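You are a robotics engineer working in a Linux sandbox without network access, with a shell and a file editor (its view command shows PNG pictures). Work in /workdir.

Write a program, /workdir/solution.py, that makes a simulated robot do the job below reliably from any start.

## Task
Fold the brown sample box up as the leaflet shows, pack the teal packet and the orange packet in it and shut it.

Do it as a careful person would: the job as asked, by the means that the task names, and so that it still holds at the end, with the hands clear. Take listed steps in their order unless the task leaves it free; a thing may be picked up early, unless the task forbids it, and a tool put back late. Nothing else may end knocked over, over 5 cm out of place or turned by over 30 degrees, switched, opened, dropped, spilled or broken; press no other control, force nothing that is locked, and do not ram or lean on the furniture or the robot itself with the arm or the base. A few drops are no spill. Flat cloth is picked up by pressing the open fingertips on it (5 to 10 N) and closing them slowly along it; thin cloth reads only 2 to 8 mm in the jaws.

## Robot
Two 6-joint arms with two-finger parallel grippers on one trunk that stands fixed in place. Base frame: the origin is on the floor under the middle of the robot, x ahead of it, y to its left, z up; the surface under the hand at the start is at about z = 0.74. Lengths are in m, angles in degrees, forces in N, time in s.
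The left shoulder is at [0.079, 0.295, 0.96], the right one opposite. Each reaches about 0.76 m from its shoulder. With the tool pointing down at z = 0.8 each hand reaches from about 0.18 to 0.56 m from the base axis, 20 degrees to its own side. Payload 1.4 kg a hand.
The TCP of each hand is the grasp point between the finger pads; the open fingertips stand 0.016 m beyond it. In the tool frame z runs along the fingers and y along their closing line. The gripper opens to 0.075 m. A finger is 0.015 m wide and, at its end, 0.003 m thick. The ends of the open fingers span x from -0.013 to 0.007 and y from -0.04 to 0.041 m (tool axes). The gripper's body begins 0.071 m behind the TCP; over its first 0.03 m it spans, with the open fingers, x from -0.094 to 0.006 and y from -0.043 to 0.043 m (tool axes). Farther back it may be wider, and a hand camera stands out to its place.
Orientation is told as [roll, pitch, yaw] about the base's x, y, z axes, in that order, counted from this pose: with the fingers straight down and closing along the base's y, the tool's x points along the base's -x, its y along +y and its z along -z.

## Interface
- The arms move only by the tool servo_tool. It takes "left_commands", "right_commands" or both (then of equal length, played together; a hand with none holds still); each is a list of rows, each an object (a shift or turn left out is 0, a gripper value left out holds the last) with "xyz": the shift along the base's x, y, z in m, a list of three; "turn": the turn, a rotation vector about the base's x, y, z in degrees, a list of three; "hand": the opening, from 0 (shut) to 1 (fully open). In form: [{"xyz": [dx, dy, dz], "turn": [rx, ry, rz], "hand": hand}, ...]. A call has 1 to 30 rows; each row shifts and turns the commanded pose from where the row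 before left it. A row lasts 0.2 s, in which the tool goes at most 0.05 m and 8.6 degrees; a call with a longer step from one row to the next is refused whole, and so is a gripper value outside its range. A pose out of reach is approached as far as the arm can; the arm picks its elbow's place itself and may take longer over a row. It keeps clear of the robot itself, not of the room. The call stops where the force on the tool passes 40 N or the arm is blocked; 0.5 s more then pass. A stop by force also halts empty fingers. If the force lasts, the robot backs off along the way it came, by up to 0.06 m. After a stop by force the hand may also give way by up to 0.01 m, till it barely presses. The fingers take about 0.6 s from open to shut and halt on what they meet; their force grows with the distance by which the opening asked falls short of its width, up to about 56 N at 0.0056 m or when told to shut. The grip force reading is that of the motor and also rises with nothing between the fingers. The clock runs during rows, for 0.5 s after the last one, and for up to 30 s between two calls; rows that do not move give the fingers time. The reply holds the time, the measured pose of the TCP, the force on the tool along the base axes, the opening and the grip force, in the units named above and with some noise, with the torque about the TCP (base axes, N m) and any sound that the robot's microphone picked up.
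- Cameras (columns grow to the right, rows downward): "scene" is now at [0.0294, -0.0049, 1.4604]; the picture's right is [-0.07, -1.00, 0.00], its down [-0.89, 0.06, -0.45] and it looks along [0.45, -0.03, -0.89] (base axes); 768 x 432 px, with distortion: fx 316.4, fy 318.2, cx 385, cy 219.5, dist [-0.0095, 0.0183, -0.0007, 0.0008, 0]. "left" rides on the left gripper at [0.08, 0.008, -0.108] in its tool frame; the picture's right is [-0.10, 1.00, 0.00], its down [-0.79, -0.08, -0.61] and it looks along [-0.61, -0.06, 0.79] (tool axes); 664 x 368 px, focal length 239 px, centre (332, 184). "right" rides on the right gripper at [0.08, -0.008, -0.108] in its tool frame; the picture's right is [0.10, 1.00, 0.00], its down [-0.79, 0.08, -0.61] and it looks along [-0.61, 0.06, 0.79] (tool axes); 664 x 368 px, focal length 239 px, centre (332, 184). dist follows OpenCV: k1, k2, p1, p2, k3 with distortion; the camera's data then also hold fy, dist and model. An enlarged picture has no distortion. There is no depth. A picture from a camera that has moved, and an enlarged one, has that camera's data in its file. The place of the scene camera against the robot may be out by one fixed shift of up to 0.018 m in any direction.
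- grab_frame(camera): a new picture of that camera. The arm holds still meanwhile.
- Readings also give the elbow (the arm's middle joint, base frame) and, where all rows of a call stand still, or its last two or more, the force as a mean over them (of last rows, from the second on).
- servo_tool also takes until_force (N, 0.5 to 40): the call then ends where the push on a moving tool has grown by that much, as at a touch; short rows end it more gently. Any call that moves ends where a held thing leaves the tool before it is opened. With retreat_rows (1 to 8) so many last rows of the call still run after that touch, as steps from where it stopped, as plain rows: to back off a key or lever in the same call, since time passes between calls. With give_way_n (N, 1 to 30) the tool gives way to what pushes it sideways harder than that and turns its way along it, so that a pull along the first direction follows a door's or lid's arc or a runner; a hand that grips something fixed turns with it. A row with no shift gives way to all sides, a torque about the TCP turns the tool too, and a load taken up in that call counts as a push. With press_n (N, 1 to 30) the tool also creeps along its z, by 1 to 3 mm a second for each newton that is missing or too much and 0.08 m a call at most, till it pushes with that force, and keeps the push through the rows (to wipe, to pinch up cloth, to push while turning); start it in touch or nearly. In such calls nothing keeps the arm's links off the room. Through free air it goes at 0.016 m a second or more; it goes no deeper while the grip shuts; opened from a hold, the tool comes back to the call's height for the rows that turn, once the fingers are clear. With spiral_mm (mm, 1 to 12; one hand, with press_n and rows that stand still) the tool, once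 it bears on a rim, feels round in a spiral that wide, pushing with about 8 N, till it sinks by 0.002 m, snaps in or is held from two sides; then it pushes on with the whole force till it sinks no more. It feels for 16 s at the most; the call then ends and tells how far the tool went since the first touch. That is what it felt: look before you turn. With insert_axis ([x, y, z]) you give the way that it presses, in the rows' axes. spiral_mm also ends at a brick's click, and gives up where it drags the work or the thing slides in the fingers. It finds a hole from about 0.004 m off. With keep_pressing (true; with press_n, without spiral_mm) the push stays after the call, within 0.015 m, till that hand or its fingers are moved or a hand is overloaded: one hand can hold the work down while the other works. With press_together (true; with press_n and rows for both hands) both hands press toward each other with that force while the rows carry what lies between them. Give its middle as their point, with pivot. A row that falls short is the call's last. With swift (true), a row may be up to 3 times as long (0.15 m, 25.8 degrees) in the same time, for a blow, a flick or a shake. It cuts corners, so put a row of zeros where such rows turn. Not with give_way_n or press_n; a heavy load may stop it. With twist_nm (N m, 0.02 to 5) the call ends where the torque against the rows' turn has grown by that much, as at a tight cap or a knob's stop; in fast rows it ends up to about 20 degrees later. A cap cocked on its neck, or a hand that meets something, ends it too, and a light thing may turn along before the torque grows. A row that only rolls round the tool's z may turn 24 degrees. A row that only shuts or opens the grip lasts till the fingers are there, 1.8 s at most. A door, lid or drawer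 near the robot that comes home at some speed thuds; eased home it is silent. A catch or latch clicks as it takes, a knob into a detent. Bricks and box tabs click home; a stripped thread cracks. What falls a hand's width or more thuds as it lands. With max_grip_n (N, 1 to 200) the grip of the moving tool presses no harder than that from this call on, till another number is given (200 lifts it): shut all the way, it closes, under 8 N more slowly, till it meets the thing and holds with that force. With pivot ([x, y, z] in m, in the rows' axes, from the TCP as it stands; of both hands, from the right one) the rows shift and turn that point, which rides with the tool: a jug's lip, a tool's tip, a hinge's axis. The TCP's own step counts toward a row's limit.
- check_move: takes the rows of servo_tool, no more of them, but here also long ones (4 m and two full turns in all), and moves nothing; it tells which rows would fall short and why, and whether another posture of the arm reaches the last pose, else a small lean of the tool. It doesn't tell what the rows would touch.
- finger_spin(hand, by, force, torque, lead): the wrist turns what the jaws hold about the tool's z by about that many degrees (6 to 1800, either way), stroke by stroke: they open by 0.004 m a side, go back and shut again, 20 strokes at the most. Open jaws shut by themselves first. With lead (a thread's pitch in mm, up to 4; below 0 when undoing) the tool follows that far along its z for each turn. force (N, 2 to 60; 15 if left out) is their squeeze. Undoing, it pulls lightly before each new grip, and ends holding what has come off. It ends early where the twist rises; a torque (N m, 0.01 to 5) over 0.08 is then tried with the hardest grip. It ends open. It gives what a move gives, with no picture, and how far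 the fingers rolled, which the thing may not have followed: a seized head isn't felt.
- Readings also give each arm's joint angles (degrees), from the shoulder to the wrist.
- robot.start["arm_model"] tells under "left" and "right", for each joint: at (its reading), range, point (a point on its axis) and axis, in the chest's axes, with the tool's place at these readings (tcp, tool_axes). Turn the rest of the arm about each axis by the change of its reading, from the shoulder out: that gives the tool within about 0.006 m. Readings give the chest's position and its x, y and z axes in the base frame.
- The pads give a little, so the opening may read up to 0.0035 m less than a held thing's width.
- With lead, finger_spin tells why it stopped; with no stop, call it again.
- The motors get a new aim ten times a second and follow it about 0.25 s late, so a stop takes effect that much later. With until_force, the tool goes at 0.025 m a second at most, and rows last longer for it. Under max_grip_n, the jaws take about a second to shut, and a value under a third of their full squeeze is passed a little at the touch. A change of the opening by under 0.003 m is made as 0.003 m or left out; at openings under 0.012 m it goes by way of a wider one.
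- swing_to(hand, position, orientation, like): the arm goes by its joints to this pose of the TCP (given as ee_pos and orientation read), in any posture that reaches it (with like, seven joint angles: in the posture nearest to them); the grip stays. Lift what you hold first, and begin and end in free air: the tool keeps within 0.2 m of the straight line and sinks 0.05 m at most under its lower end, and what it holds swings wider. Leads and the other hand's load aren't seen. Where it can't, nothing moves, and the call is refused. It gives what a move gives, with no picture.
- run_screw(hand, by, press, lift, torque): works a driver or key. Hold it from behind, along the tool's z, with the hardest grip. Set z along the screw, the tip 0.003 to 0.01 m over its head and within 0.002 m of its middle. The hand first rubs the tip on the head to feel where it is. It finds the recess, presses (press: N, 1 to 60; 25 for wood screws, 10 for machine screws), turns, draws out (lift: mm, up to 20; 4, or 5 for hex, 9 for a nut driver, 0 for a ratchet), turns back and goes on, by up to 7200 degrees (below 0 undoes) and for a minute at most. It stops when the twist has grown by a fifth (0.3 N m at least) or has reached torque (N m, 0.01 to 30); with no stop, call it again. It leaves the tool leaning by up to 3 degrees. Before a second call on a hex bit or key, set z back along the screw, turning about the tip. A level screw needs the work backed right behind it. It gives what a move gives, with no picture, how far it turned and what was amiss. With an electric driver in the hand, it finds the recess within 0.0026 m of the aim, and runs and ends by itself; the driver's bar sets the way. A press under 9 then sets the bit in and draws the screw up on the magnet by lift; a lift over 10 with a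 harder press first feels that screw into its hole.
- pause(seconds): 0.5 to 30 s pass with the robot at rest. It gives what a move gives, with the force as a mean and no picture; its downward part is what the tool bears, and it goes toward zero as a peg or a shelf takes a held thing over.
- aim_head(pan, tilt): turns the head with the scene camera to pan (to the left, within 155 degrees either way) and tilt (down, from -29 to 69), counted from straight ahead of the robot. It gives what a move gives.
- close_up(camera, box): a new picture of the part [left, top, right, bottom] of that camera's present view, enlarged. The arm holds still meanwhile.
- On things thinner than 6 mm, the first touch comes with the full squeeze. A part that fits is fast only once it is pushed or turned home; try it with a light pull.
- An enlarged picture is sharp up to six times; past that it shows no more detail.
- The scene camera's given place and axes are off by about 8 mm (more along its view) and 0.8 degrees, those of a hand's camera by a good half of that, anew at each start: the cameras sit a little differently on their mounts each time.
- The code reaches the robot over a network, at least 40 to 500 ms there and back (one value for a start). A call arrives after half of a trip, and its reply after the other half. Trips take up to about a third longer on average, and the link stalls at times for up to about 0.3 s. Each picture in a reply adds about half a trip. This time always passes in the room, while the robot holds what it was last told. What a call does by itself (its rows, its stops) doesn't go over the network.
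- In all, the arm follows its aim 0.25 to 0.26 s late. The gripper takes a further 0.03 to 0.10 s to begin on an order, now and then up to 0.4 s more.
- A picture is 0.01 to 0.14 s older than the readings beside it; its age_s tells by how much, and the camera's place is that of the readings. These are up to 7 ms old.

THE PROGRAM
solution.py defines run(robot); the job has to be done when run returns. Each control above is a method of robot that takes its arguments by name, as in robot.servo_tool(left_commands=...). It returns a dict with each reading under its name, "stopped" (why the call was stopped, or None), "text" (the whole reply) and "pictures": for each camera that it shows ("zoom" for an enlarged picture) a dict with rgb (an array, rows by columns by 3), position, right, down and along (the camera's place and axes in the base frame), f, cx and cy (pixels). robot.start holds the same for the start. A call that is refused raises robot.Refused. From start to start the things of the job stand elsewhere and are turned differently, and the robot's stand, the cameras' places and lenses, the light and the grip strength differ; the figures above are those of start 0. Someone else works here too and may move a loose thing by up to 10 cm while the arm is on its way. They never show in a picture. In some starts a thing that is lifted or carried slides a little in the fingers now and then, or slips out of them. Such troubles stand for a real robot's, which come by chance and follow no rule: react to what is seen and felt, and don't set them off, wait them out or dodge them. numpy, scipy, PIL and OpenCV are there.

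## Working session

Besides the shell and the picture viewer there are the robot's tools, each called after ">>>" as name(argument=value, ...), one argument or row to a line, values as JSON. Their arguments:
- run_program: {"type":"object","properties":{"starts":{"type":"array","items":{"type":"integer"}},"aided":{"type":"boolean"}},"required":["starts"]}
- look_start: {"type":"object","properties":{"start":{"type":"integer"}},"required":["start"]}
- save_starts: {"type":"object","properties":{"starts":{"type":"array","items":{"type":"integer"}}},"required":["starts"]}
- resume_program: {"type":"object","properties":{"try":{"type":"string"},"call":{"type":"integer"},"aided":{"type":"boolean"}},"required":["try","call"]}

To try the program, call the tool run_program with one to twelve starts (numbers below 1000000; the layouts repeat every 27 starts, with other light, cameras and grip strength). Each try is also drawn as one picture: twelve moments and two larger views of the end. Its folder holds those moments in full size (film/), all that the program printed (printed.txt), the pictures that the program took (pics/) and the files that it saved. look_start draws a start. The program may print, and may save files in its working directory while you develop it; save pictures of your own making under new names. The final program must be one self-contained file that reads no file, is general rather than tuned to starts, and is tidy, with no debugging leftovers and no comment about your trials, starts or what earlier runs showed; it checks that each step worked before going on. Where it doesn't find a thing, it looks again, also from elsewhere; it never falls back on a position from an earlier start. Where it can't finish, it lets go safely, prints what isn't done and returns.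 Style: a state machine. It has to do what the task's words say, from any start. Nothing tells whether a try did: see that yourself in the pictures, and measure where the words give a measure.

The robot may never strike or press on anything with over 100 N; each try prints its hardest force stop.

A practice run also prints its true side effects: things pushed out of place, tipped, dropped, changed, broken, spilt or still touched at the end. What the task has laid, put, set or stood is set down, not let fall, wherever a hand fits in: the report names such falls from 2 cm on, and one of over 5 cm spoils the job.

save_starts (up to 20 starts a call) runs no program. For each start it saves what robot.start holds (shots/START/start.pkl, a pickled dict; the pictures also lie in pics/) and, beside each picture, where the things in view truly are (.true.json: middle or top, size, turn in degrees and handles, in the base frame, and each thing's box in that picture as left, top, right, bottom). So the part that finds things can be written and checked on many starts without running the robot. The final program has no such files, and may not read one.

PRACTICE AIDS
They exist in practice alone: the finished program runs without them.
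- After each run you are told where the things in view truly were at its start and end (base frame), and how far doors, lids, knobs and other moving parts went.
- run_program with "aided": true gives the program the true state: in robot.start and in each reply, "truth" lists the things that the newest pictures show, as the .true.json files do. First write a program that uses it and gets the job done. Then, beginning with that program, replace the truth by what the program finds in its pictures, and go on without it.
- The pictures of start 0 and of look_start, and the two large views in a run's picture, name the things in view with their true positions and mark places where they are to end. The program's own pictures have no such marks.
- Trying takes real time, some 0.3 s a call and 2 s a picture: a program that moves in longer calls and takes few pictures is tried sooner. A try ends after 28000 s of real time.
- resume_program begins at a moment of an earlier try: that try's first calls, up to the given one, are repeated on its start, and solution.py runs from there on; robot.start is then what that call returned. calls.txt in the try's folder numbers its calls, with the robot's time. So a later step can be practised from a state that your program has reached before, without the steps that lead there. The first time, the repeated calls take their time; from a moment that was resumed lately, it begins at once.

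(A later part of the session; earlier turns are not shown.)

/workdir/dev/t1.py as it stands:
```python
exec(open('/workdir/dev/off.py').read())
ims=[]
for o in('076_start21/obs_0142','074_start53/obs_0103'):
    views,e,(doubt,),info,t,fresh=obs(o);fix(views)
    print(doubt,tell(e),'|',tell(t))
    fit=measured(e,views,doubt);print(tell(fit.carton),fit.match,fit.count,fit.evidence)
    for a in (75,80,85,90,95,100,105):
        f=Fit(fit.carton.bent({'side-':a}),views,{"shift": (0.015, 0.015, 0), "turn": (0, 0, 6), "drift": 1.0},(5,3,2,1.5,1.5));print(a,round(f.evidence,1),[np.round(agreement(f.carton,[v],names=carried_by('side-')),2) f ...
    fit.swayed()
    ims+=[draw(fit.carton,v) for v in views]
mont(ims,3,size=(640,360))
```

```bash
cd /workdir && sed -n 283,312p src/i_job.py; cat src/b_arm.py; sed -n 1,60p src/f_rig.py
```

```text
            return self.wall_press(push.arm, push.arm.joints_for(push.on(carton.pose)[-1][0]), carton)[1]

        return best_team(pushes, holds, carton.pose, self.surroundings(), (spared, carton.dots()), pressing)

    def lock_front(self):
        """Fold the inner wall down and pinch it to the front wall, while the other hand presses its tabs home."""
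        push, hold = self.team_up(self.folding_team)
        arm = push.arm
        self.begin(hold, self.carton.pose)
        self.begin(push, self.carton.pose)
        self.confirm()
        self.pin(hold, self.carton.pose, BEAR_DOWN)
        keys = push.on(self.carton.pose)
        self.rig.follow(arm, [keys[0][0]])
        self.rig.settle(arm)
        self.unsure = {"front": 30, "inner": 30}
        for opening, stage in itertools.groupby(keys, key=lambda key: key[1]):
            self.rig.grip(arm, opening, max_grip_n=15)
            self.rig.insist(arm, [pose for pose, _ in stage], np.eye(3) if opening > 0.04 else [UP], 0.045, 5 * MM)
        self.held[arm] = Pinch(arm, "front", 0, 0, 0, 1)
        self.pinch_walls(arm, keys[-1][0])
        self.carton = self.carton.bent(FOLDED_FRONT)
        self.let_go(hold.arm)
        if not self.locked:
            self.press_tabs(arm)
        self.let_go(arm)
        self.look()
        return self.decide

    def pinch_walls(self, arm, pose):


# ---------------------------------------------------------------- the arms

UPPER_ARM, FOREARM, WRIST, ELBOW_SET = 0.264, 0.25225, 0.074, 103.755
WRIST_IN_TOOL = np.array([-0.044, 0.0, -0.16625])
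LOWEST = np.array([-120, -88, 14, -88, -88, -118.0])
HIGHEST = np.array([120, 118, 175, 88, 88, 118.0])
INSIDE = np.array([0.5, 0.5, 11, 0.5, 0.5, 0.5])
DRAWING_IN = np.array([0, -0.49, 1, -0.51, 0, 0])
FRICTION_LAG = np.array([0.25, 0.85, 0.55, 0.5, 0.5, 0.35])
GREATEST_LAG = 2.8
STIFFNESS = np.array([75, 75, 80, 14, 12, 10.0])
LINK_RADII = np.array([42, 46, 60, 72, 56, 46, 42, 42, 50, 44, 36, 40, 40]) * MM
BALL = np.array([unit(v) for v in itertools.product((-1, 0, 1), repeat=3) if any(v)])
TIP = 16 * MM
WIDE = 75 * MM


class Solid:
    """A convex piece of the hand, from rectangles (z, x from, x to, y from, y to) in mm along the tool."""

    def __init__(self, *sections):
        self.corners = np.array([[x, y, z] for z, x0, x1, y0, y1 in sections
                                 for x in (x0, x1) for y in (y0, y1)]) * MM
        self.planes = np.unique(ConvexHull(self.corners).equations.round(6), axis=0)
        self.skin = np.unique(np.vstack([steps(a, b, 12 * MM) for a, b in itertools.combinations(self.corners, 2)
                                         if (np.abs(np.array([a, b]) @ self.planes[:, :3].T + self.planes[:, 3])
                                             < 1e-5).all(0).sum() > 1]).round(4), axis=0)

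    def gap(self, points):
        return (self.planes[:, :3] @ points.T + self.planes[:, 3:]).max(0).min(initial=1.0)


FINGER = [Solid((16, -5, 7, 0, 3), (-19, -38, 7, 0, 15.7)), Solid((-19, -38, 7, 0, 15.7), (-71, -94, 7, 0, 35))]
BODY = [Solid((-71, -94, 6, -43, 43), (-101, -94, 6, -43, 43)),
        Solid((-101, -94, -12, -31, 31), (-118, -94, -12, -31, 31)),
        Solid((-118, -75, -13, -31, 31), (-200, -75, -13, -31, 31)),
        Solid((-90, 62, 100, -24, 24), (-130, 62, 100, -24, 24)),
        Solid((-105, -13, 70, -16, 16), (-130, -13, 70, -16, 16))]
FINGER_SKIN, BODY_SKIN = (np.vstack([solid.skin for solid in solids]) for solids in (FINGER, BODY))


def hand_skin(pose, opening):
    finger = FINGER_SKIN + [0, opening / 2, 0]
    return pose(np.vstack([finger, finger * [1, -1, 1], BODY_SKIN]))


def hand_gaps(pose, opening, points):
    """How far the points keep from the fingers and from the rest of the hand."""
    local = (points - pose.p) @ pose.R
    local = local[(np.abs(local - [0, 0, -0.09]) < [0.14, 0.11, 0.15]).all(1)]
    beside = np.column_stack([local[:, 0], np.abs(local[:, 1]) - opening / 2, local[:, 2]])
    return min(solid.gap(beside) for solid in FINGER), min(solid.gap(local) for solid in BODY)


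def tips_at(point, R):
    """The tool pose that has the middle of the fingertips at the point."""
    return Pose(point, R).back(TIP)


def spare(joints):
    """Degrees left to the nearest joint limit, or millimetres to a stretch at which forces read far too high."""
    if joints is None:
        return -99.0
    return min((joints - LOWEST).min(), (HIGHEST - joints).min(), 64.5 * math.radians(joints[2] - LOWEST[2]) ** 2 - 5)


def bounded(joints):
    """These joints brought inside their limits, with the arm drawn in if it is stretched."""
    return np.clip(joints + max(0.0, (LOWEST + INSIDE - joints)[2]) * DRAWING_IN, LOWEST + INSIDE, HIGHEST - INSIDE)


def rows_between(start, end):
    shift, spin = end.p - start.p, np.degrees(twist_of(end.R @ start.R.T))
    count = 1 + int(max(np.linalg.norm(shift) / 0.048, np.linalg.norm(spin) / 8.4))
    return [{"xyz": (shift / count).tolist(), "turn": (spin / count).tolist()} for _ in range(count)]


class Arm:
    """One arm: its kinematics, the errors found in its readings, and what it was last told.

    Joints (degrees) are azimuth, shoulder, elbow, wrist pitch, wrist side and roll, as they read.
    Poses are true ones unless they are called read.
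    """

    def __init__(self, name, reply):
        self.name = name
        self.side = 1 if name == "left" else -1
        self.foot = np.array([0.06, 0.3 * self.side, 0.96])
        self.errors, self.drift = np.zeros(6), np.zeros(6)
        self.mount = Pose()
        self.edges = np.array([-FRICTION_LAG, FRICTION_LAG])
        self.take(reply)
        self.opening = min(self.width, WIDE)
        self.holds = False
        self.mishaps = []
        self.forget_aim()

    def take(self, reply):
        turned = Rotation.from_euler("xyz", reply[self.name + "_orientation"], degrees=True).as_matrix()
        self.read = Pose(reply[self.name + "_ee_pos"], turned @ np.diag([-1.0, 1.0, -1.0]))
        self.joints = self.solve(self.read, stretch=True)
        self.pose = self.pose_of(self.joints)
        self.width = reply[self.name + "_gripper_width"]

    def forget_aim(self):
        self.aim, self.wanted, self.way = self.read, self.joints, np.zeros(6)

    @property
    def goal(self):
        return self.pose_of(self.wanted)

    def chain(self, joints):
        """Elbow, end of the forearm, wrist centre and tool pose."""
        azimuth, shoulder, elbow, pitch, side, roll = np.radians(joints)
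        ahead = np.array([math.cos(azimuth), math.sin(azimuth), 0.0])
        left = np.array([-ahead[1], ahead[0], 0.0])

        def rising(angle):
            return ahead * math.cos(angle) + UP * math.sin(angle)

        slope = math.pi / 2 - shoulder - elbow - pitch
        first = self.foot + 0.02 * ahead + UPPER_ARM * rising(math.pi / 2 - shoulder)
        second = first + FOREARM * rising(math.radians(ELBOW_SET) - shoulder - elbow)
        centre = second + WRIST * rising(slope)
        z = rising(slope) * math.cos(side) + left * math.sin(side)
        x, y = rising(slope - math.pi / 2), left * math.cos(side) - rising(slope) * math.sin(side)
        R = np.array([x * math.cos(roll) + y * math.sin(roll), y * math.cos(roll) - x * math.sin(roll), z]).T
        return first, second, centre, Pose(centre - R @ WRIST_IN_TOOL, R)

    def solve(self, pose, stretch=False):
        """The joints for a read pose, or None where it is too far."""
        w = pose(WRIST_IN_TOOL) - self.foot
        azimuth = math.atan2(w[1], w[0])
        ahead = np.array([math.cos(azimuth), math.sin(azimuth), 0.0])
        x, y, z = pose.R.T
        side = math.asin(min(1.0, max(-1.0, z[1] * ahead[0] - z[0] * ahead[1])))
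        slope = math.atan2(z[2], z @ ahead)
        slope -= 2 * math.pi * (slope > math.pi / 2)
        out, high = w @ ahead - 0.02 - WRIST * math.cos(slope), w[2] - WRIST * math.sin(slope)
        span = math.hypot(out, high)
        cosine = (UPPER_ARM ** 2 + span ** 2 - FOREARM ** 2) / (2 * UPPER_ARM * span)
        if cosine > 1 and not stretch:
            return None
        upper = math.atan2(high, out) + math.acos(min(1.0, cosine))
        fore = math.atan2(high - UPPER_ARM * math.sin(upper), out - UPPER_ARM * math.cos(upper))
        plain = ahead * math.sin(slope) - UP * math.cos(slope)
        set_off = math.radians(ELBOW_SET - 90)
        return np.degrees([azimuth, math.pi / 2 - upper, set_off + upper - fore, fore - set_off - slope, side,
                           math.atan2(-y @ plain, x @ plain)])

    def pose_of(self, joints):
        return self.chain(joints + self.errors + self.drift)[3]

    def joints_for(self, pose, stretch=False):
        joints = self.solve(pose, stretch)
        return None if joints is None else joints - self.errors - self.drift

    def trust(self, joints):
        """A rating that is low near the postures in which this arm has just had trouble."""
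        return min((0.3 + np.abs(joints - posture).max() / 30 for posture in self.mishaps), default=2.0)

    def drifted(self, drift):
        """Note by how much the joints are off, in this posture, beyond their usual errors."""
        self.drift = drift
        self.pose = self.pose_of(self.joints)

    def play_of(self, point):
        """The shift of a point that rides on the tool, and the tool's turn, for a degree of each joint."""
        motions = [self.pose_of(self.joints + joint) @ self.pose.inverse() for joint in np.eye(6)]
        return np.transpose([[*(motion(point) - point), *twist_of(motion.R)] for motion in motions])

    def yielding(self, joints):
        """The degrees that each joint gives, and the way that the fingertips give, under a newton from below."""
        heights = np.array([self.pose_of(q)([0, 0, TIP])[2] for q in joints + np.eye(7, 6, -1)])
        levers = np.degrees(heights[1:] - heights[0])
        return np.degrees(levers / STIFFNESS), levers @ (levers / STIFFNESS)

    def path_through(self, poses, tolerance=0.015):
        """The joints along straight lines through the poses, or as near to them as the arm gets."""
        poses = [self.goal, *poses]
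        poses = [pose for a, b in zip(poses, poses[1:]) for pose in a.line_to(b)]
        path = [bounded(self.joints_for(pose, stretch=True)) for pose in poses]
        if any(self.pose_of(joints).apart(pose)[0] > tolerance for joints, pose in zip(path, poses)):
            raise Trouble(f"the {self.name} arm cannot reach that far")
        return path

    def links(self, joints):
        """Points along the middle of the arm, from above the elbow to the motor that stands out from the wrist."""
        elbow, end, centre, _ = self.chain(joints + self.errors + self.drift)
        square = turn(toward(joints[0] + 90), -90)
        knee = elbow + (end - elbow) * 0.14 + square @ (end - elbow) * 0.17
        motor = centre + square @ (centre - end)
        return np.vstack([np.linspace(self.foot, elbow, 6)[3:], np.linspace(knee, end, 6),
                          np.linspace(end, centre, 3)[1:], np.linspace(centre, motor, 3)[1:]])

    def bodies(self, joints, opening):
        """The hand and forearm, each convex piece as a set of points."""
        fingers = [(solid.skin + [0, opening / 2, 0]) * [1, s, 1] for solid in FINGER for s in (1, -1)]
        pose, balls = self.pose_of(joints), self.links(joints)[:, None] + LINK_RADII[:, None, None] * BALL
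        return [pose(piece) for piece in fingers + [solid.skin for solid in BODY]] + list(np.hstack([balls[1:], balls[:-1]]))

    def rows_to(self, joints):
        """The rows (mostly one) that bring the arm to these joints, led ahead by what friction holds back."""
        self.way = np.clip(self.way + (joints - self.wanted) / 0.15, -1, 1)
        self.wanted = joints
        lead = self.edges.mean(0) + self.way * (self.edges[1] - self.edges[0]) / 2
        before, self.aim = self.aim, self.chain(np.clip(joints + lead, LOWEST, HIGHEST))[3]
        return rows_between(before, self.aim)

    def aim_before(self, rest):
        """Where the arm aims while these of its rows are still to be run."""
        aim = self.aim
        for row in rest[::-1]:
            aim = Pose(aim.p - row["xyz"], twist(-np.radians(row["turn"])) @ aim.R)
        return aim

    def rows_back(self, rest):
        """After a stop: the rows to where the rest of the rows begin, and that rest."""
        return rows_between(self.read, self.aim_before(rest)) + rest

    def fall_short(self, rest, distance, angle):
        """Note that the row before this rest has fallen short by so much, and so will the rest."""
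        aim = self.aim_before(rest)
        spin = capped(twist_of(self.read.R @ aim.R.T), math.radians(angle))
        self.aim = Pose(self.aim.p + capped(self.read.p - aim.p, distance), twist(spin) @ self.aim.R)

    def learn_lag(self):
        """In free air: note how far each joint stopped short, and turn those that went too far."""
        lag = self.solve(self.aim, stretch=True) - self.joints
        if np.abs(lag).max() > GREATEST_LAG:
            lag = lag * GREATEST_LAG / np.abs(lag).max() / 2
            self.aim = self.chain(self.joints + lag)[3]
        for edge, sign in zip(self.edges, (-1, 1)):
            sliding = self.way * sign > 0.9
            edge[sliding] = np.clip(lag, sign * FRICTION_LAG - 1.2, sign * FRICTION_LAG + 1.2)[sliding]
        short = self.wanted - self.joints
        self.way = np.where(np.abs(short) > 0.07, np.sign(short), 0.8 * self.way)


# ---------------------------------------------------------------- keeping clear

TRUNK = np.array([[x, y, z] for x in (-0.1, 0.145) for y in (-0.36, 0.36) for z in (0.86, 0.9)])
TRUNK_FRONT = 0.165
ROOMY = 0.02
ELBOW_ROOM = 0.012
NOTHING = np.zeros((0, 3))


class Obstacles:
    """The table, the robot's trunk, a cloud of points on the things and one on the other arm."""

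    def __init__(self, corner, points=NOTHING, rival=NOTHING):
        self.corner, self.points, self.rival = corner, points, rival

    def plus(self, *clouds):
        return Obstacles(self.corner, np.vstack([self.points, *clouds]), self.rival)

    def beside(self, arm, postures, opening):
        """With that arm in each of these postures."""
        bodies = [body for joints in postures for body in arm.bodies(joints, opening)]
        return Obstacles(self.corner, self.points, np.vstack([self.rival, *bodies]))

    def above_table(self, points):
        return np.max([points[:, 2] - TABLE, self.corner[0] - points[:, 0], self.corner[1] - points[:, 1]], axis=0)

    def gaps(self, arm, joints, opening):
        """How far the fingers, and the rest of the arm, keep clear."""
        pose, links = arm.pose_of(joints), arm.links(joints)
        skin = hand_skin(pose, opening)
        fixed = np.minimum(self.above_table(skin), skin[:, 0] - TRUNK_FRONT)
        count = 2 * len(FINGER_SKIN)
        beyond = np.minimum(self.above_table(links), (links - TRUNK[-1])[:, ::2].max(1)) - LINK_RADII
        found = [(fixed[:count].min(), min(fixed[count:].min(), beyond.min()))]
        for points, room in ((self.points, 0.0), (self.rival, ELBOW_ROOM)):
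            fingers, body = hand_gaps(pose, opening, points)
            found.append((fingers - room, min(body, (cdist(points, links) - LINK_RADII).min(initial=1.0)) - room))
        return np.min(found, axis=0)

    def gap(self, arm, joints, opening):
        return min(self.gaps(arm, joints, opening))


def route(arm, goal, obstacles, opening):
    """A path of joints from where the arm is to the goal that keeps clear of the obstacles."""
    ends = [(arm.pose_of(q), obstacles.gap(arm, q, opening)) for q in (arm.wanted, goal)]
    rng = np.random.default_rng(0)

    def clear(joints, care):
        pose = arm.pose_of(joints)
        needed = min(care * ROOMY, *(gap - 2 * MM + care * 0.15 * max(0.0, pose.apart(end)[0] - 0.01) for end, gap in ends))
        return obstacles.gap(arm, joints, opening) > needed

    def above(pose, joints, daring):
        lifted = arm.joints_for(pose.back(rng.uniform(0, 0.08)) + UP * rng.uniform(0, 0.14)
                                + rng.normal(0, 0.08 * daring, 3))
        if spare(lifted) < 2:
            lifted = joints - [0, rng.uniform(4, 25), 0, 0, 0, 0]
```

```bash
cd /workdir && cat dev/harness.py dev/build.py dev/x.py; cat /tmp/sh.sh; cat /tmp/t1.py; cat dev/off.py; cat dev/dry.py
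```

```text
# ======================= dev harness
import pickle, sys, types, base64, zlib, traceback, io, time
Arm.drift=np.zeros(6);Arm.mishaps=[]
_print=print;LOGF=[None]
def print(*a,loud=False,**k):
    if LOGF[0]: _print(*a,file=LOGF[0],flush=True)
    if loud or not LOGF[0]: _print(*a,**k)
np.set_printoptions(precision=3, suppress=True, linewidth=220)
TN={'side+':'right side','side-':'left side','front ear+':'right front ear','front ear-':'left front ear','back ear+':'right back ear','back ear-':'left back ear','front':'front wall','top':'wall top','inner':'inner wall','back':'back wall','lid':'lid','flap':'lid flap','wing+':'right lid wing','wing-':'left lid wing'}
SHORT={n:''.join(w[0] for w in n.rstrip('+-').split())+(n[-1] if n[-1] in '+-' else '') for n in HINGES};SHORT['flap']='fl'
_m=types.ModuleType('sol');sys.modules['sol']=_m
for _k,_v in list(globals().items()):
    if isinstance(_v,type) and _v.__module__==Pose.__module__ and _k!='Pose': _v.__module__='sol';setattr(_m,_k,_v)
Pose.__module__='sol';_m.Pose=Pose
def _getstate(v): return {k:x for k,x in v.__dict__.items() if k not in('tint','card','layers')}
def _setstate(v,d):
    v.__dict__.update(d)
    pic={'rgb':v.rgb,'right':v.R[:,0],'down':v.R[:,1],'along':v.R[:,2],'position':v.position,'f':v.f[0],'fy':v.f[1],'cx':v.middle[0]+.5,'cy':v.middle[1]+.5}
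    w=View(pic,v.grey);v.tint,v.card,v.layers=w.tint,w.card,w.layers
View.__getstate__=_getstate;View.__setstate__=_setstate
class Spy:
    def __init__(s,robot,n=0,truth=None):
        s.robot,s.n,s.truth,s.start,s.Refused=robot,n,truth or {},robot.start,robot.Refused;s.fresh=set();s.last=robot.start;s.see(robot.start)
    def see(s,r):
        if 'truth' in r: s.fresh=set()
        for o in r.get('truth',[]): k=o['name'].replace('brown sample box ','');s.truth[k]=o;s.fresh.add(k)
    def __getattr__(s,name):
        def f(**a):
            r=getattr(s.robot,name)(**a);s.n+=1;s.see(r)
            if 'left_ee_pos' in r: s.last=r
            extra=[l for l in r['text'].split('\n') if any(w in l.lower() for w in('sound','click','thud','reach','short','stop','heard')) and 'stops so far' not in l]
            if r['stopped'] or extra: print('   !!',s.n,name,[e.replace('hand out of reach, approached as far as the arm can','OOR')[:150 if 'reach' in e else 70] for e in extra] or r['stopped'])
            return r
        return f
def true_carton(spy,guess):
    T=spy.truth
    if 'brown sample box' not in T: return guess
    ang={n:T[t]['now'] if t in T else guess.angles[n] for n,t in TN.items()}
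    b=T['brown sample box'];A=[np.zeros(3)];B=[np.array(b['centre'])];a=[];bb=[]
    for n in('side+','side-','front','back'):
        if TN[n] in spy.fresh:
            o=T[TN[n]];A.append(PANELS[n].pivot);B.append(np.array(o['pivot']));a.append(PANELS[n].axis*.08);bb.append(np.array(o['axis'])*.08)
    if len(A)<3: return Carton.lying(*b['centre'][:2],b['yaw'],ang)
    A,B=np.array(A),np.array(B)
    R=Rotation.align_vectors(np.vstack([B-B.mean(0),bb]),np.vstack([A-A.mean(0),a]))[0].as_matrix()
    p=B.mean(0)-R@A.mean(0)
    if b['tilt']<.7 and p[2]<.7425: return Carton.lying(*p[:2],heading(R[:,0]),ang)
    return Carton(Pose(p,R),ang)
def tell(c): return f"({c.pose.p[0]*1e3:.0f},{c.pose.p[1]*1e3:.0f}) yaw {c.yaw:.1f} "+(f'tilt {c.tilt:.0f} ' if c.tilt>.5 else '')+' '.join(f'{SHORT[n]}={a:.0f}' for n,a in c.angles.items() if abs(a)>1.5 and not(c.angles['inner']>93 and n[0] in 'sfti' and n!='flap' or c.angles['back']>25 and 'ear' in n))
JOB=[None]
def T(): return tell(true_carton(JOB[0].rig.robot,JOB[0].carton)) if JOB[0].rig.robot.truth and JOB[0].carton else ''
def say(*a): print(f' [{JOB[0].rig.robot.n}]',*a)
def after(cls,name,f):
    old=getattr(cls,name)
    def new(self,*a,**k):
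        r=old(self,*a,**k);f(self,r,*a,**k);return r
    new.__name__=name;setattr(cls,name,new)
_take=Bench.take
def take(s,r,*a,**k): say('pinch',r.arm.name,r.name,r.choice);return _take(s,r,*a,**k)
Bench.take=take
_carry=Bench.carry
def carry(s,goal,*a): say('carry to',goal.pose.p[:2],round(goal.yaw));_carry(s,goal,*a)
Bench.carry=carry
after(Rig,'wait',lambda s,r,t:t>1 and say('held',t,T()))
after(Rig,'squeeze',lambda s,r,arm,o,f:say('squeezed',o,arm.width,s.robot.last[arm.name+'_grip_force'],[round(true_carton(s.robot,JOB[0].carton).angles[n],1) for n in('front','top','inner')]))
after(Rig,'insist',lambda s,r,arm,p,*a,**k:say('insist',((arm.pose.p-p[-1].p)@JOB[0].carton.pose.R/MM).round(),'lead',round(np.linalg.norm(arm.goal.p-p[-1].p)/MM),T()))
def _cal_done(c):
    v=c.state*c.DOUBT
    print('  cal',len(c.sightings),'L',v[:6].round(1),(v[6:9]*1e3).round(1),'R',v[12:18].round(1),(v[18:21]*1e3).round(1),'head',(v[24:27]*1e3).round(1),'miss',np.linalg.norm(c.misfit(c.state)[33:].reshape(-1,6),axis=1).round(1))
CAL=[None]
after(Job,'calibrate',lambda s,r:(_cal_done(CAL[0]),say('blank',tell(s.carton),'| T',T()),pickle.dump((CAL[0].sightings,CAL[0].state,true_carton(s.rig.robot,s.carton)),open('cal.pkl','wb'))))
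def hands(job):
    for a in job.rig.arms:
        print('    ',a.name[0],'err',((a.pose.p-a.goal.p)*1e3).round(1),np.degrees(twist_of(a.pose.R@a.goal.R.T)).round(1),'w',a.width,'F',job.rig.robot.last[a.name+'_contact_force'])
def diff(c,t,names=()):
    d=(c.pose.p-t.pose.p)*1e3
    return f'{d[0]:.1f} {d[1]:.1f} {wrap(c.yaw-t.yaw):.1f}'+(f' TILT {c.tilt:.0f}/{t.tilt:.0f}' if abs(c.tilt-t.tilt)>2 else '')+''.join(f' {SHORT[n]}={c.angles[n]:.0f}/{t.angles[n]:.0f}' for n in HINGES if n in names or abs(c.angles[n]-t.angles[n])>3.5)
_measure=Job.measure
def measure(job,views,doubt):
    spy=job.rig.robot;t=true_carton(spy,job.carton);e=job.carton
    pickle.dump((views,e,(doubt,),{'locked':job.locked,'held':[bool(h) for h in job.held.values()]},t,set(spy.fresh)),open(f'obs_{spy.n:04d}.pkl','wb'))
    fit=_measure(job,views,doubt);d=fit.carton.pose.apart(e.pose)
    tips=' '.join(v.arm.name[0]+str(((v.arm.chain(v.joints+v.arm.errors+q)[3].p-v.arm.chain(v.joints+v.arm.errors)[3].p)*1e3).round().astype(int)).replace(' ',',') for v,q in zip(views[1:],fit.drifts[1:]) if np.abs(q).max()>.05)
    if spy.truth: print(f' [{spy.n}] look m={fit.match:.2f}/{fit.count:.0f} moved {d[0]*1e3:.0f},{d[1]:.0f} err',diff(fit.carton,t,[n for n in doubt if doubt[n]>3]),tips)
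    else: print(f' [{spy.n}] look m={fit.match:.2f}/{fit.count:.0f} moved {d[0]*1e3:.0f},{d[1]:.0f}',tell(fit.carton),tips)
    return fit
Job.measure=measure
_cal=Calibration.__init__
def cal_init(s,rig,carton):
    _cal(s,rig,carton);CAL[0]=s
Calibration.__init__=cal_init
TRUE0=[None]
def save(job,label):
    spy=job.rig.robot;job.rig.robot=None;ov=job.overview
    if ov is not None:
        job.overview=types.SimpleNamespace(**{k:getattr(ov,k) for k in('camera','position','R','f','middle','size')})
    pickle.dump((job,label,spy.n,spy.truth),open(f'ck_{spy.n:04d}_{label}.pkl','wb'));job.rig.robot=spy;job.overview=ov
    print(f"=== {spy.n} t={spy.last['time_s']:.0f} real={time.time()-T0:.0f} {label}",T())
def load(robot):
    job,label,n,truth=pickle.loads(zlib.decompress(base64.b64decode(min(RESUME,key=lambda r:abs(r[0]-robot.start['time_s']))[1])));job.rig.robot=Spy(robot,n,truth)
    ov=View.__new__(View);ov.__dict__.update(job.overview.__dict__);job.overview=ov
    fresh=Job(robot)
    if 'laid' not in job.__dict__: job.laid=set(job.packed)
    for a in job.rig.arms: a.mishaps=list(a.mishaps)
    for k,v in fresh.__dict__.items(): job.__dict__.setdefault(k,v)
    for k,v in fresh.rig.__dict__.items(): job.rig.__dict__.setdefault(k,v)
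    return job,label
T0=time.time()
def run(robot):
    LOGF[0]=open('log.txt','w')
    if RESUME and robot.start['time_s']>0: job,label=load(robot);state=getattr(job,GOTO or label)
    else: job=Job(Spy(robot));state=job.survey
    JOB[0]=job;trail=[];troubles=0
    try:
        while state:
            name=state.__name__
            def spied():
                try: return state()
                except (Trouble,ValueError) as e:
                    print(f'TROUBLE [{job.rig.robot.n}] {name}:',str(e)[:150],[f.name for f in traceback.extract_tb(sys.exc_info()[2])][2:],loud=True);hands(job);raise
            spied.__name__=name
            state=job.step(spied)
            if name!='decide': trail.append(name)
            if state!=job.decide: save(job,state.__name__ if state else 'end')
            troubles+=state==job.recover
            if state and state.__name__==STOP or troubles>MAXT: break
    except Exception:
        e=sys.exc_info();print('CRASH',repr(e[1])[:200],[f'{f.name}:{f.lineno}' for f in traceback.extract_tb(e[2])][1:],loud=True);hands(job)
    t=job.rig.robot.truth
    if t and job.carton and all(c+' packet' in t for c in COLOURS): print('TRUE',[t[TN[n]]['now'] for n in('front','top','inner','back','lid','flap')],[(job.carton.pose.inverse()(t[c+' packet']['centre'])/MM).round().tolist() for c in COLOURS],loud=True)
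    print('END',job.rig.robot.n,f'real={time.time()-T0:.0f}',' '.join(f'{k}x{n}' if n>1 else k for k,n in[(k,len(list(g))) for k,g in itertools.groupby(trail)]),'|',job.carton and (tell(job.carton),'gape',round(job.carton.gape,1)),loud=True)
_settle=Rig.settle
def settle(rig,arm,within=1.0*MM):
    HIST.clear();_settle(rig,arm,within);d,a=arm.pose.apart(arm.goal)
    if d>within+2.5*MM or len(HIST)>5:
        print(f'   ?? settle {arm.name} left {d*1e3:.1f}mm {a:.1f}deg',(arm.joints-arm.wanted).round(1),'elbow',arm.wanted[2].round())
        for h in HIST: print('      hist',*h)
HIST=[]
_ll=Arm.learn_lag
def learn_lag(arm):
    HIST.append((round(arm.pose.apart(arm.goal)[0]*1e3,1),'err',(arm.joints-arm.wanted).round(1)[1:4],'lag',(arm.solve(arm.aim,True)-arm.joints).round(1)[1:4],'way',arm.way.round(1)[1:4]));_ll(arm)
Arm.learn_lag=learn_lag
Rig.settle=settle

def local(job,c): 
    t=job.rig.robot.truth
    if not t: return ''
    o=t[c+' packet'];k=true_carton(job.rig.robot,job.carton)
    return f"{c} at {(k.pose.inverse()(o['centre'])/MM).round()} yaw {wrap(2*(o['yaw']-k.yaw))/2:.0f} tilt {o['tilt']}"
after(Job,'lift',lambda s,r,c,arm,g:say('lifted',arm.name,arm.width,s.rig.robot.last[arm.name+'_grip_force']))
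after(Job,'set_down',lambda s,r,c,put:say('set down',local(s,c),'seen',s.packed.get(c),'grip',[i for i,R in enumerate(PACKET_GRIPS) if R is put.R]))
#!/usr/bin/env python3
"""build.py [final] [truth] [ck=FILE] [goto=STATE] [stop=STATE] [x=EXTRA.py]"""
import sys,glob,base64,zlib
a=dict((x.split('=')+[True])[:2] for x in sys.argv[1:])
s=''.join(open(f).read() for f in sorted(glob.glob('/workdir/src/*.py')))
if 'final' not in a:
    r=[]
    for c in a['ck'].split(',') if 'ck' in a else []:
        d,n=c.split('/');d=glob.glob(f'/workdir/runs/{d}*')[0];f=glob.glob(f'{d}/ck_{int(n):04d}*')[-1]
        t=[float(l.split()[1]) for l in open(d+'/calls.txt') if l.split()[0]==n][0];print(f,t)
        r.append((t,base64.b64encode(zlib.compress(open(f,'rb').read())).decode()))
    s+=f"\nMAXT={a.get('maxt',3)}\nRESUME={r!r}\nGOTO={a.get('goto')!r}\nSTOP={a.get('stop')!r}\n"+open('/workdir/dev/harness.py').read()
    if 'x' in a: s+='\n'+open(a['x']).read()
compile(s,'solution.py','exec');open('/workdir/solution.py','w').write(s)
F0=[None]
def tr(rig,r,*a,**k):
    job=JOB[0]
    if STATE[0]=='shut' and rig.robot.truth and len(job.held)==2:
        c=true_carton(rig.robot,job.carton)
        if F0[0] is None: F0[0]=c.pose
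        f=lambda p:(job.carton.pose.inverse()(p([0,0,TIP]))/MM).round().astype(int)
        say('S',(F0[0].inverse()(c.pose.p)/MM).round().astype(int),round(wrap(c.yaw-heading(F0[0].R[:,0]))),'tilt',round(c.tilt),[round(c.angles[n]) for n in ('back','lid','flap','wing+','wing-')],*[f'{arm.name[0]}{f(arm.pose)}{f(arm.pose)-f(arm.goal)}' for arm in job.held])
    if STATE[0]=='lock_front' and rig.robot.truth and job.unsure.get('inner') and len(a)>1 and a[1]==0.3:
        arm=list(a[0])[0];c=true_carton(rig.robot,job.carton);f=lambda p:(job.carton.pose.inverse()(p([0,0,TIP]))/MM).round().astype(int)
        if F0[0] is None: F0[0]=c.pose
        say('L',(F0[0].inverse()(c.pose.p)/MM)[:2].round().astype(int),arm.name[0],f(arm.pose),f(arm.goal),[round(c.angles[n]) for n in ('side+','front ear+','front','top','inner')],np.round(np.array(rig.robot.last[arm.name+'_contact_force'])@c.pose.R).astype(int),round(c.tilt))
after(Rig,'drive',tr)
STATE=[None]
_step=Job.step
def step_(s,state): STATE[0]=state.__name__;F0[0]=None;return _step(s,state)
Job.step=step_
after(Rig,'bear_down',lambda s,r,arm,f:say('bear',f,s.robot.last[arm.name+'_contact_force'],(JOB[0].carton.pose.inverse()(arm.pose([0,0,TIP]))/MM).round(),T()))
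grep -v -E "hist|insist" runs/$1*/log.txt | cut -c1-150 | awk '/=== .* shut/{f=1} /^ \[/&&NR==1{f=1} f' | awk '!/ S /||/\[(9[0-9]|8[0-9]|7[0-9]), (5|6|7|8|9)[0-9],/' | head -${2:-45}
import sys,glob; sys.path.insert(0,'/workdir/dev')
from off import *
import pickle
for run in sorted(glob.glob('/workdir/runs/094*')+glob.glob('/workdir/runs/089*')):
    log=open(run+'/log.txt').read().split('\n')
    a=[l for l in log if l.startswith('===') and 'lock_front' in l][0]
    i=log.index(a)
    j=[k for k in range(i,len(log)) if 'squeezed' in log[k] or log[k].startswith('TROUBLE')][0]
    L=[l for l in log[i:j] if ' L ' in l]
    import re
    A=np.array([eval(re.findall(r'\[\d+, -?\d+, -?\d+, -?\d+, -?\d+\]',l)[0]) for l in L])
    k=np.argmax(A[:,4]>30)
    print(run[-11:],a.split('yaw')[1][:62],'| max fe+',A[:,1].max(),'tpk',A[:,3].max(),'at i>30',A[k],'n',len(L),'|',log[j].split('squeezed')[-1][-22:])
"""offline: whole program + harness, with checkpoints"""
import glob,pickle,sys,json,time
for f in sorted(glob.glob('/workdir/src/*.py')): exec(compile(open(f).read(),f,'exec'))
MAXT=3;RESUME=GOTO=STOP=None
exec(compile(open('/workdir/dev/harness.py').read(),'harness','exec'))
st0=pickle.load(open('/workdir/shots/0/start.pkl','rb'));L,Rt=Arm('left',st0),Arm('right',st0)
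def ck(f): return pickle.load(open(glob.glob('/workdir/runs/'+f+'*')[0],'rb'))[0]
def obs(f): return pickle.load(open(glob.glob('/workdir/runs/'+f+'*')[0],'rb'))
def draw(carton,view,col=(0,255,0),im=None,k=1):
    if im is None: im=cv2.resize(view.rgb[...,::-1].copy(),None,fx=k,fy=k)
    o=Outline(carton,view)
    for p,n,t,a,b,fr in zip(o.pixels,o.normal,o.tangent,o.inner,o.outer,o.free):
        for d in {a,b}:
            q=(p+n*d+.5)*k-.5
            cv2.line(im,tuple(np.int32((q-t*1.5)*16)),tuple(np.int32((q+t*1.5)*16)),col if fr else (255,255,0),1,cv2.LINE_AA,4)
    return im
def mont(ims,cols,f='/workdir/pics/m.png',size=None):
    size=size or ims[0].shape[1::-1]
    ims=[cv2.resize(i,size,interpolation=cv2.INTER_AREA) for i in ims];ims+=[np.zeros_like(ims[0])]*(-len(ims)%cols)
    cv2.imwrite(f,np.vstack([np.hstack(ims[k:k+cols]) for k in range(0,len(ims),cols)]))
def posed(arm,pose,w=PINCHED):
    a=Arm(arm.name,st0);a.joints=a.wanted=a.joints_for(pose);a.pose=pose;a.width=a.opening=w;return a
def bodies(arm,pose,w=PINCHED): return np.vstack(arm.bodies(arm.joints_for(pose),w))
def fmt(r): return '   --    ' if r[0] is None else f'{r[1]:5.2f} '+str(r[0].choice).replace(' ','')
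def cyl(x,y,r=.028,h=.055): return np.array([[x+r*np.cos(a),y+r*np.sin(a),TABLE+z] for a in np.arange(0,6.28,.5) for z in(.01,.03,h)])
def fix(views):
    for v in views:
        v.play=np.zeros((6,6))
        if v.arm:
            a=v.arm;a.__dict__.setdefault('drift',np.zeros(6));a.joints=v.joints;a.pose=a.pose_of(a.joints);v.play=a.play_of(v.position)
    return views
"""dry.py LAYOUTS: planning only, perfect robot"""
exec(open('/workdir/dev/off.py').read())
import signal,os
def drive(rig,paths,pace=1,openings=None):
    for arm,path in paths.items():
        arm.wanted=arm.joints=path[-1];arm.pose=arm.goal
        if openings and arm in openings and openings[arm]!=arm.opening: arm.opening=arm.width=openings[arm]
    rig.robot.n+=1
Rig.bear_down=lambda *a:None;Rig.drive=drive;Rig.settle=lambda *a:None;Rig.wait=lambda *a:None;Rig.insist=lambda s,arm,pose,*a,**k:s.follow(arm,pose)
def grip(rig,arm,o,**k):
    arm.opening=arm.width=o;h=JOB[0].held.get(arm);h=h if isinstance(h,Pinch) else None
    if o==0 and k: arm.width=.0085 if h and h.name=='front' else .048 if k['max_grip_n']<20 else .002;rig.clicks+=2*bool(h and h.name=='front')
Rig.grip=grip;Rig.squeeze=lambda s,arm,o,f:grip(s,arm,o,max_grip_n=f)
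rng=np.random.default_rng(1)
def look(job,**k):
    c=job.carton
    if c.tilt<1 and not job.held: job.carton=Carton.lying(*(c.pose.p[:2]+rng.normal(0,.003,2)),c.yaw+rng.normal(0,1.2),c.angles)
Job.look=look
def locate(s,c):
    if c not in s.packets: s.packed[c]=np.array([s.free_half(c)*.028,0,0])
Job.locate=locate
Rig.view=lambda *a:None
def find_packet(v,colour,*a): return JOB[0].packets.get(colour)
_slide=Job.slide
def slide(s,arms,frame,spots,shift,*a,**k):
    r=_slide(s,arms,frame,spots,shift,*a,**k)
    for c,p in s.packets.items():
        if p is frame: s.packets[c]=p+.8*shift;LOG.append('DRAG')
    return r
Job.slide=slide
LOG=[]
def say(*a):
    if a[0]=='carry to': LOG.append(f'>({a[1][0]*100:.0f},{a[1][1]*100:.0f},{a[2]})')
    elif a[0]=='pinch': LOG.append(a[1][0].upper())
def T(): return ''
AB=dict(first_side='s1',second_side='s2',square_side='sq',turn_ear='ear',raise_front='fr',lock_front='lock',raise_back='bk',raise_wing='w',square_wing='W',bend_flap='fl',bend_lid='lid')
def dry(k):
    job=pickle.load(open(f'/workdir/dev/stock/{k}.pkl','rb')) if str(k).isdigit() else pickle.load(open(sorted(glob.glob(f'/workdir/runs/{k}/ck_*pack.pkl'))[0],'rb'))[0];JOB[0]=job;LOG.clear();job.rig.robot=types.SimpleNamespace(n=0)
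    for k_,v in Job(types.SimpleNamespace(start=st0)).__dict__.items(): job.__dict__.setdefault(k_,v)
    for a in job.rig.arms: a.holds=False;a.mishaps=[]
    t0=time.time();n=0;st=job.decide
    try:
        while n<45:
            st=job.decide() if st==job.decide else st;n+=1;job.tries[st and st.__name__]+=1
            if st==job.finish or st.__name__==os.environ.get('STOP'): break
            LOG.append(' '+AB.get(st.__name__,st.__name__)+':');t=time.time();st=st()
            if time.time()-t>25: LOG.append(f'[{time.time()-t:.0f}s]')
        else: LOG.append(' LOOP')
    except Trouble as e:
        LOG.append(f' FAIL {e} {[f.name for f in traceback.extract_tb(sys.exc_info()[2])][1:]} {tell(job.carton)}');pickle.dump(job,open(f'/tmp/dry_{k}.pkl','wb'))
    print(k,np.round(job.corner,2),''.join(LOG),f'| {time.time()-t0:.0f}s carries {sum(l[0]==">" for l in LOG)}',flush=True)
if __name__=='__main__':
    for k in sys.argv[1:]: dry(k)
```

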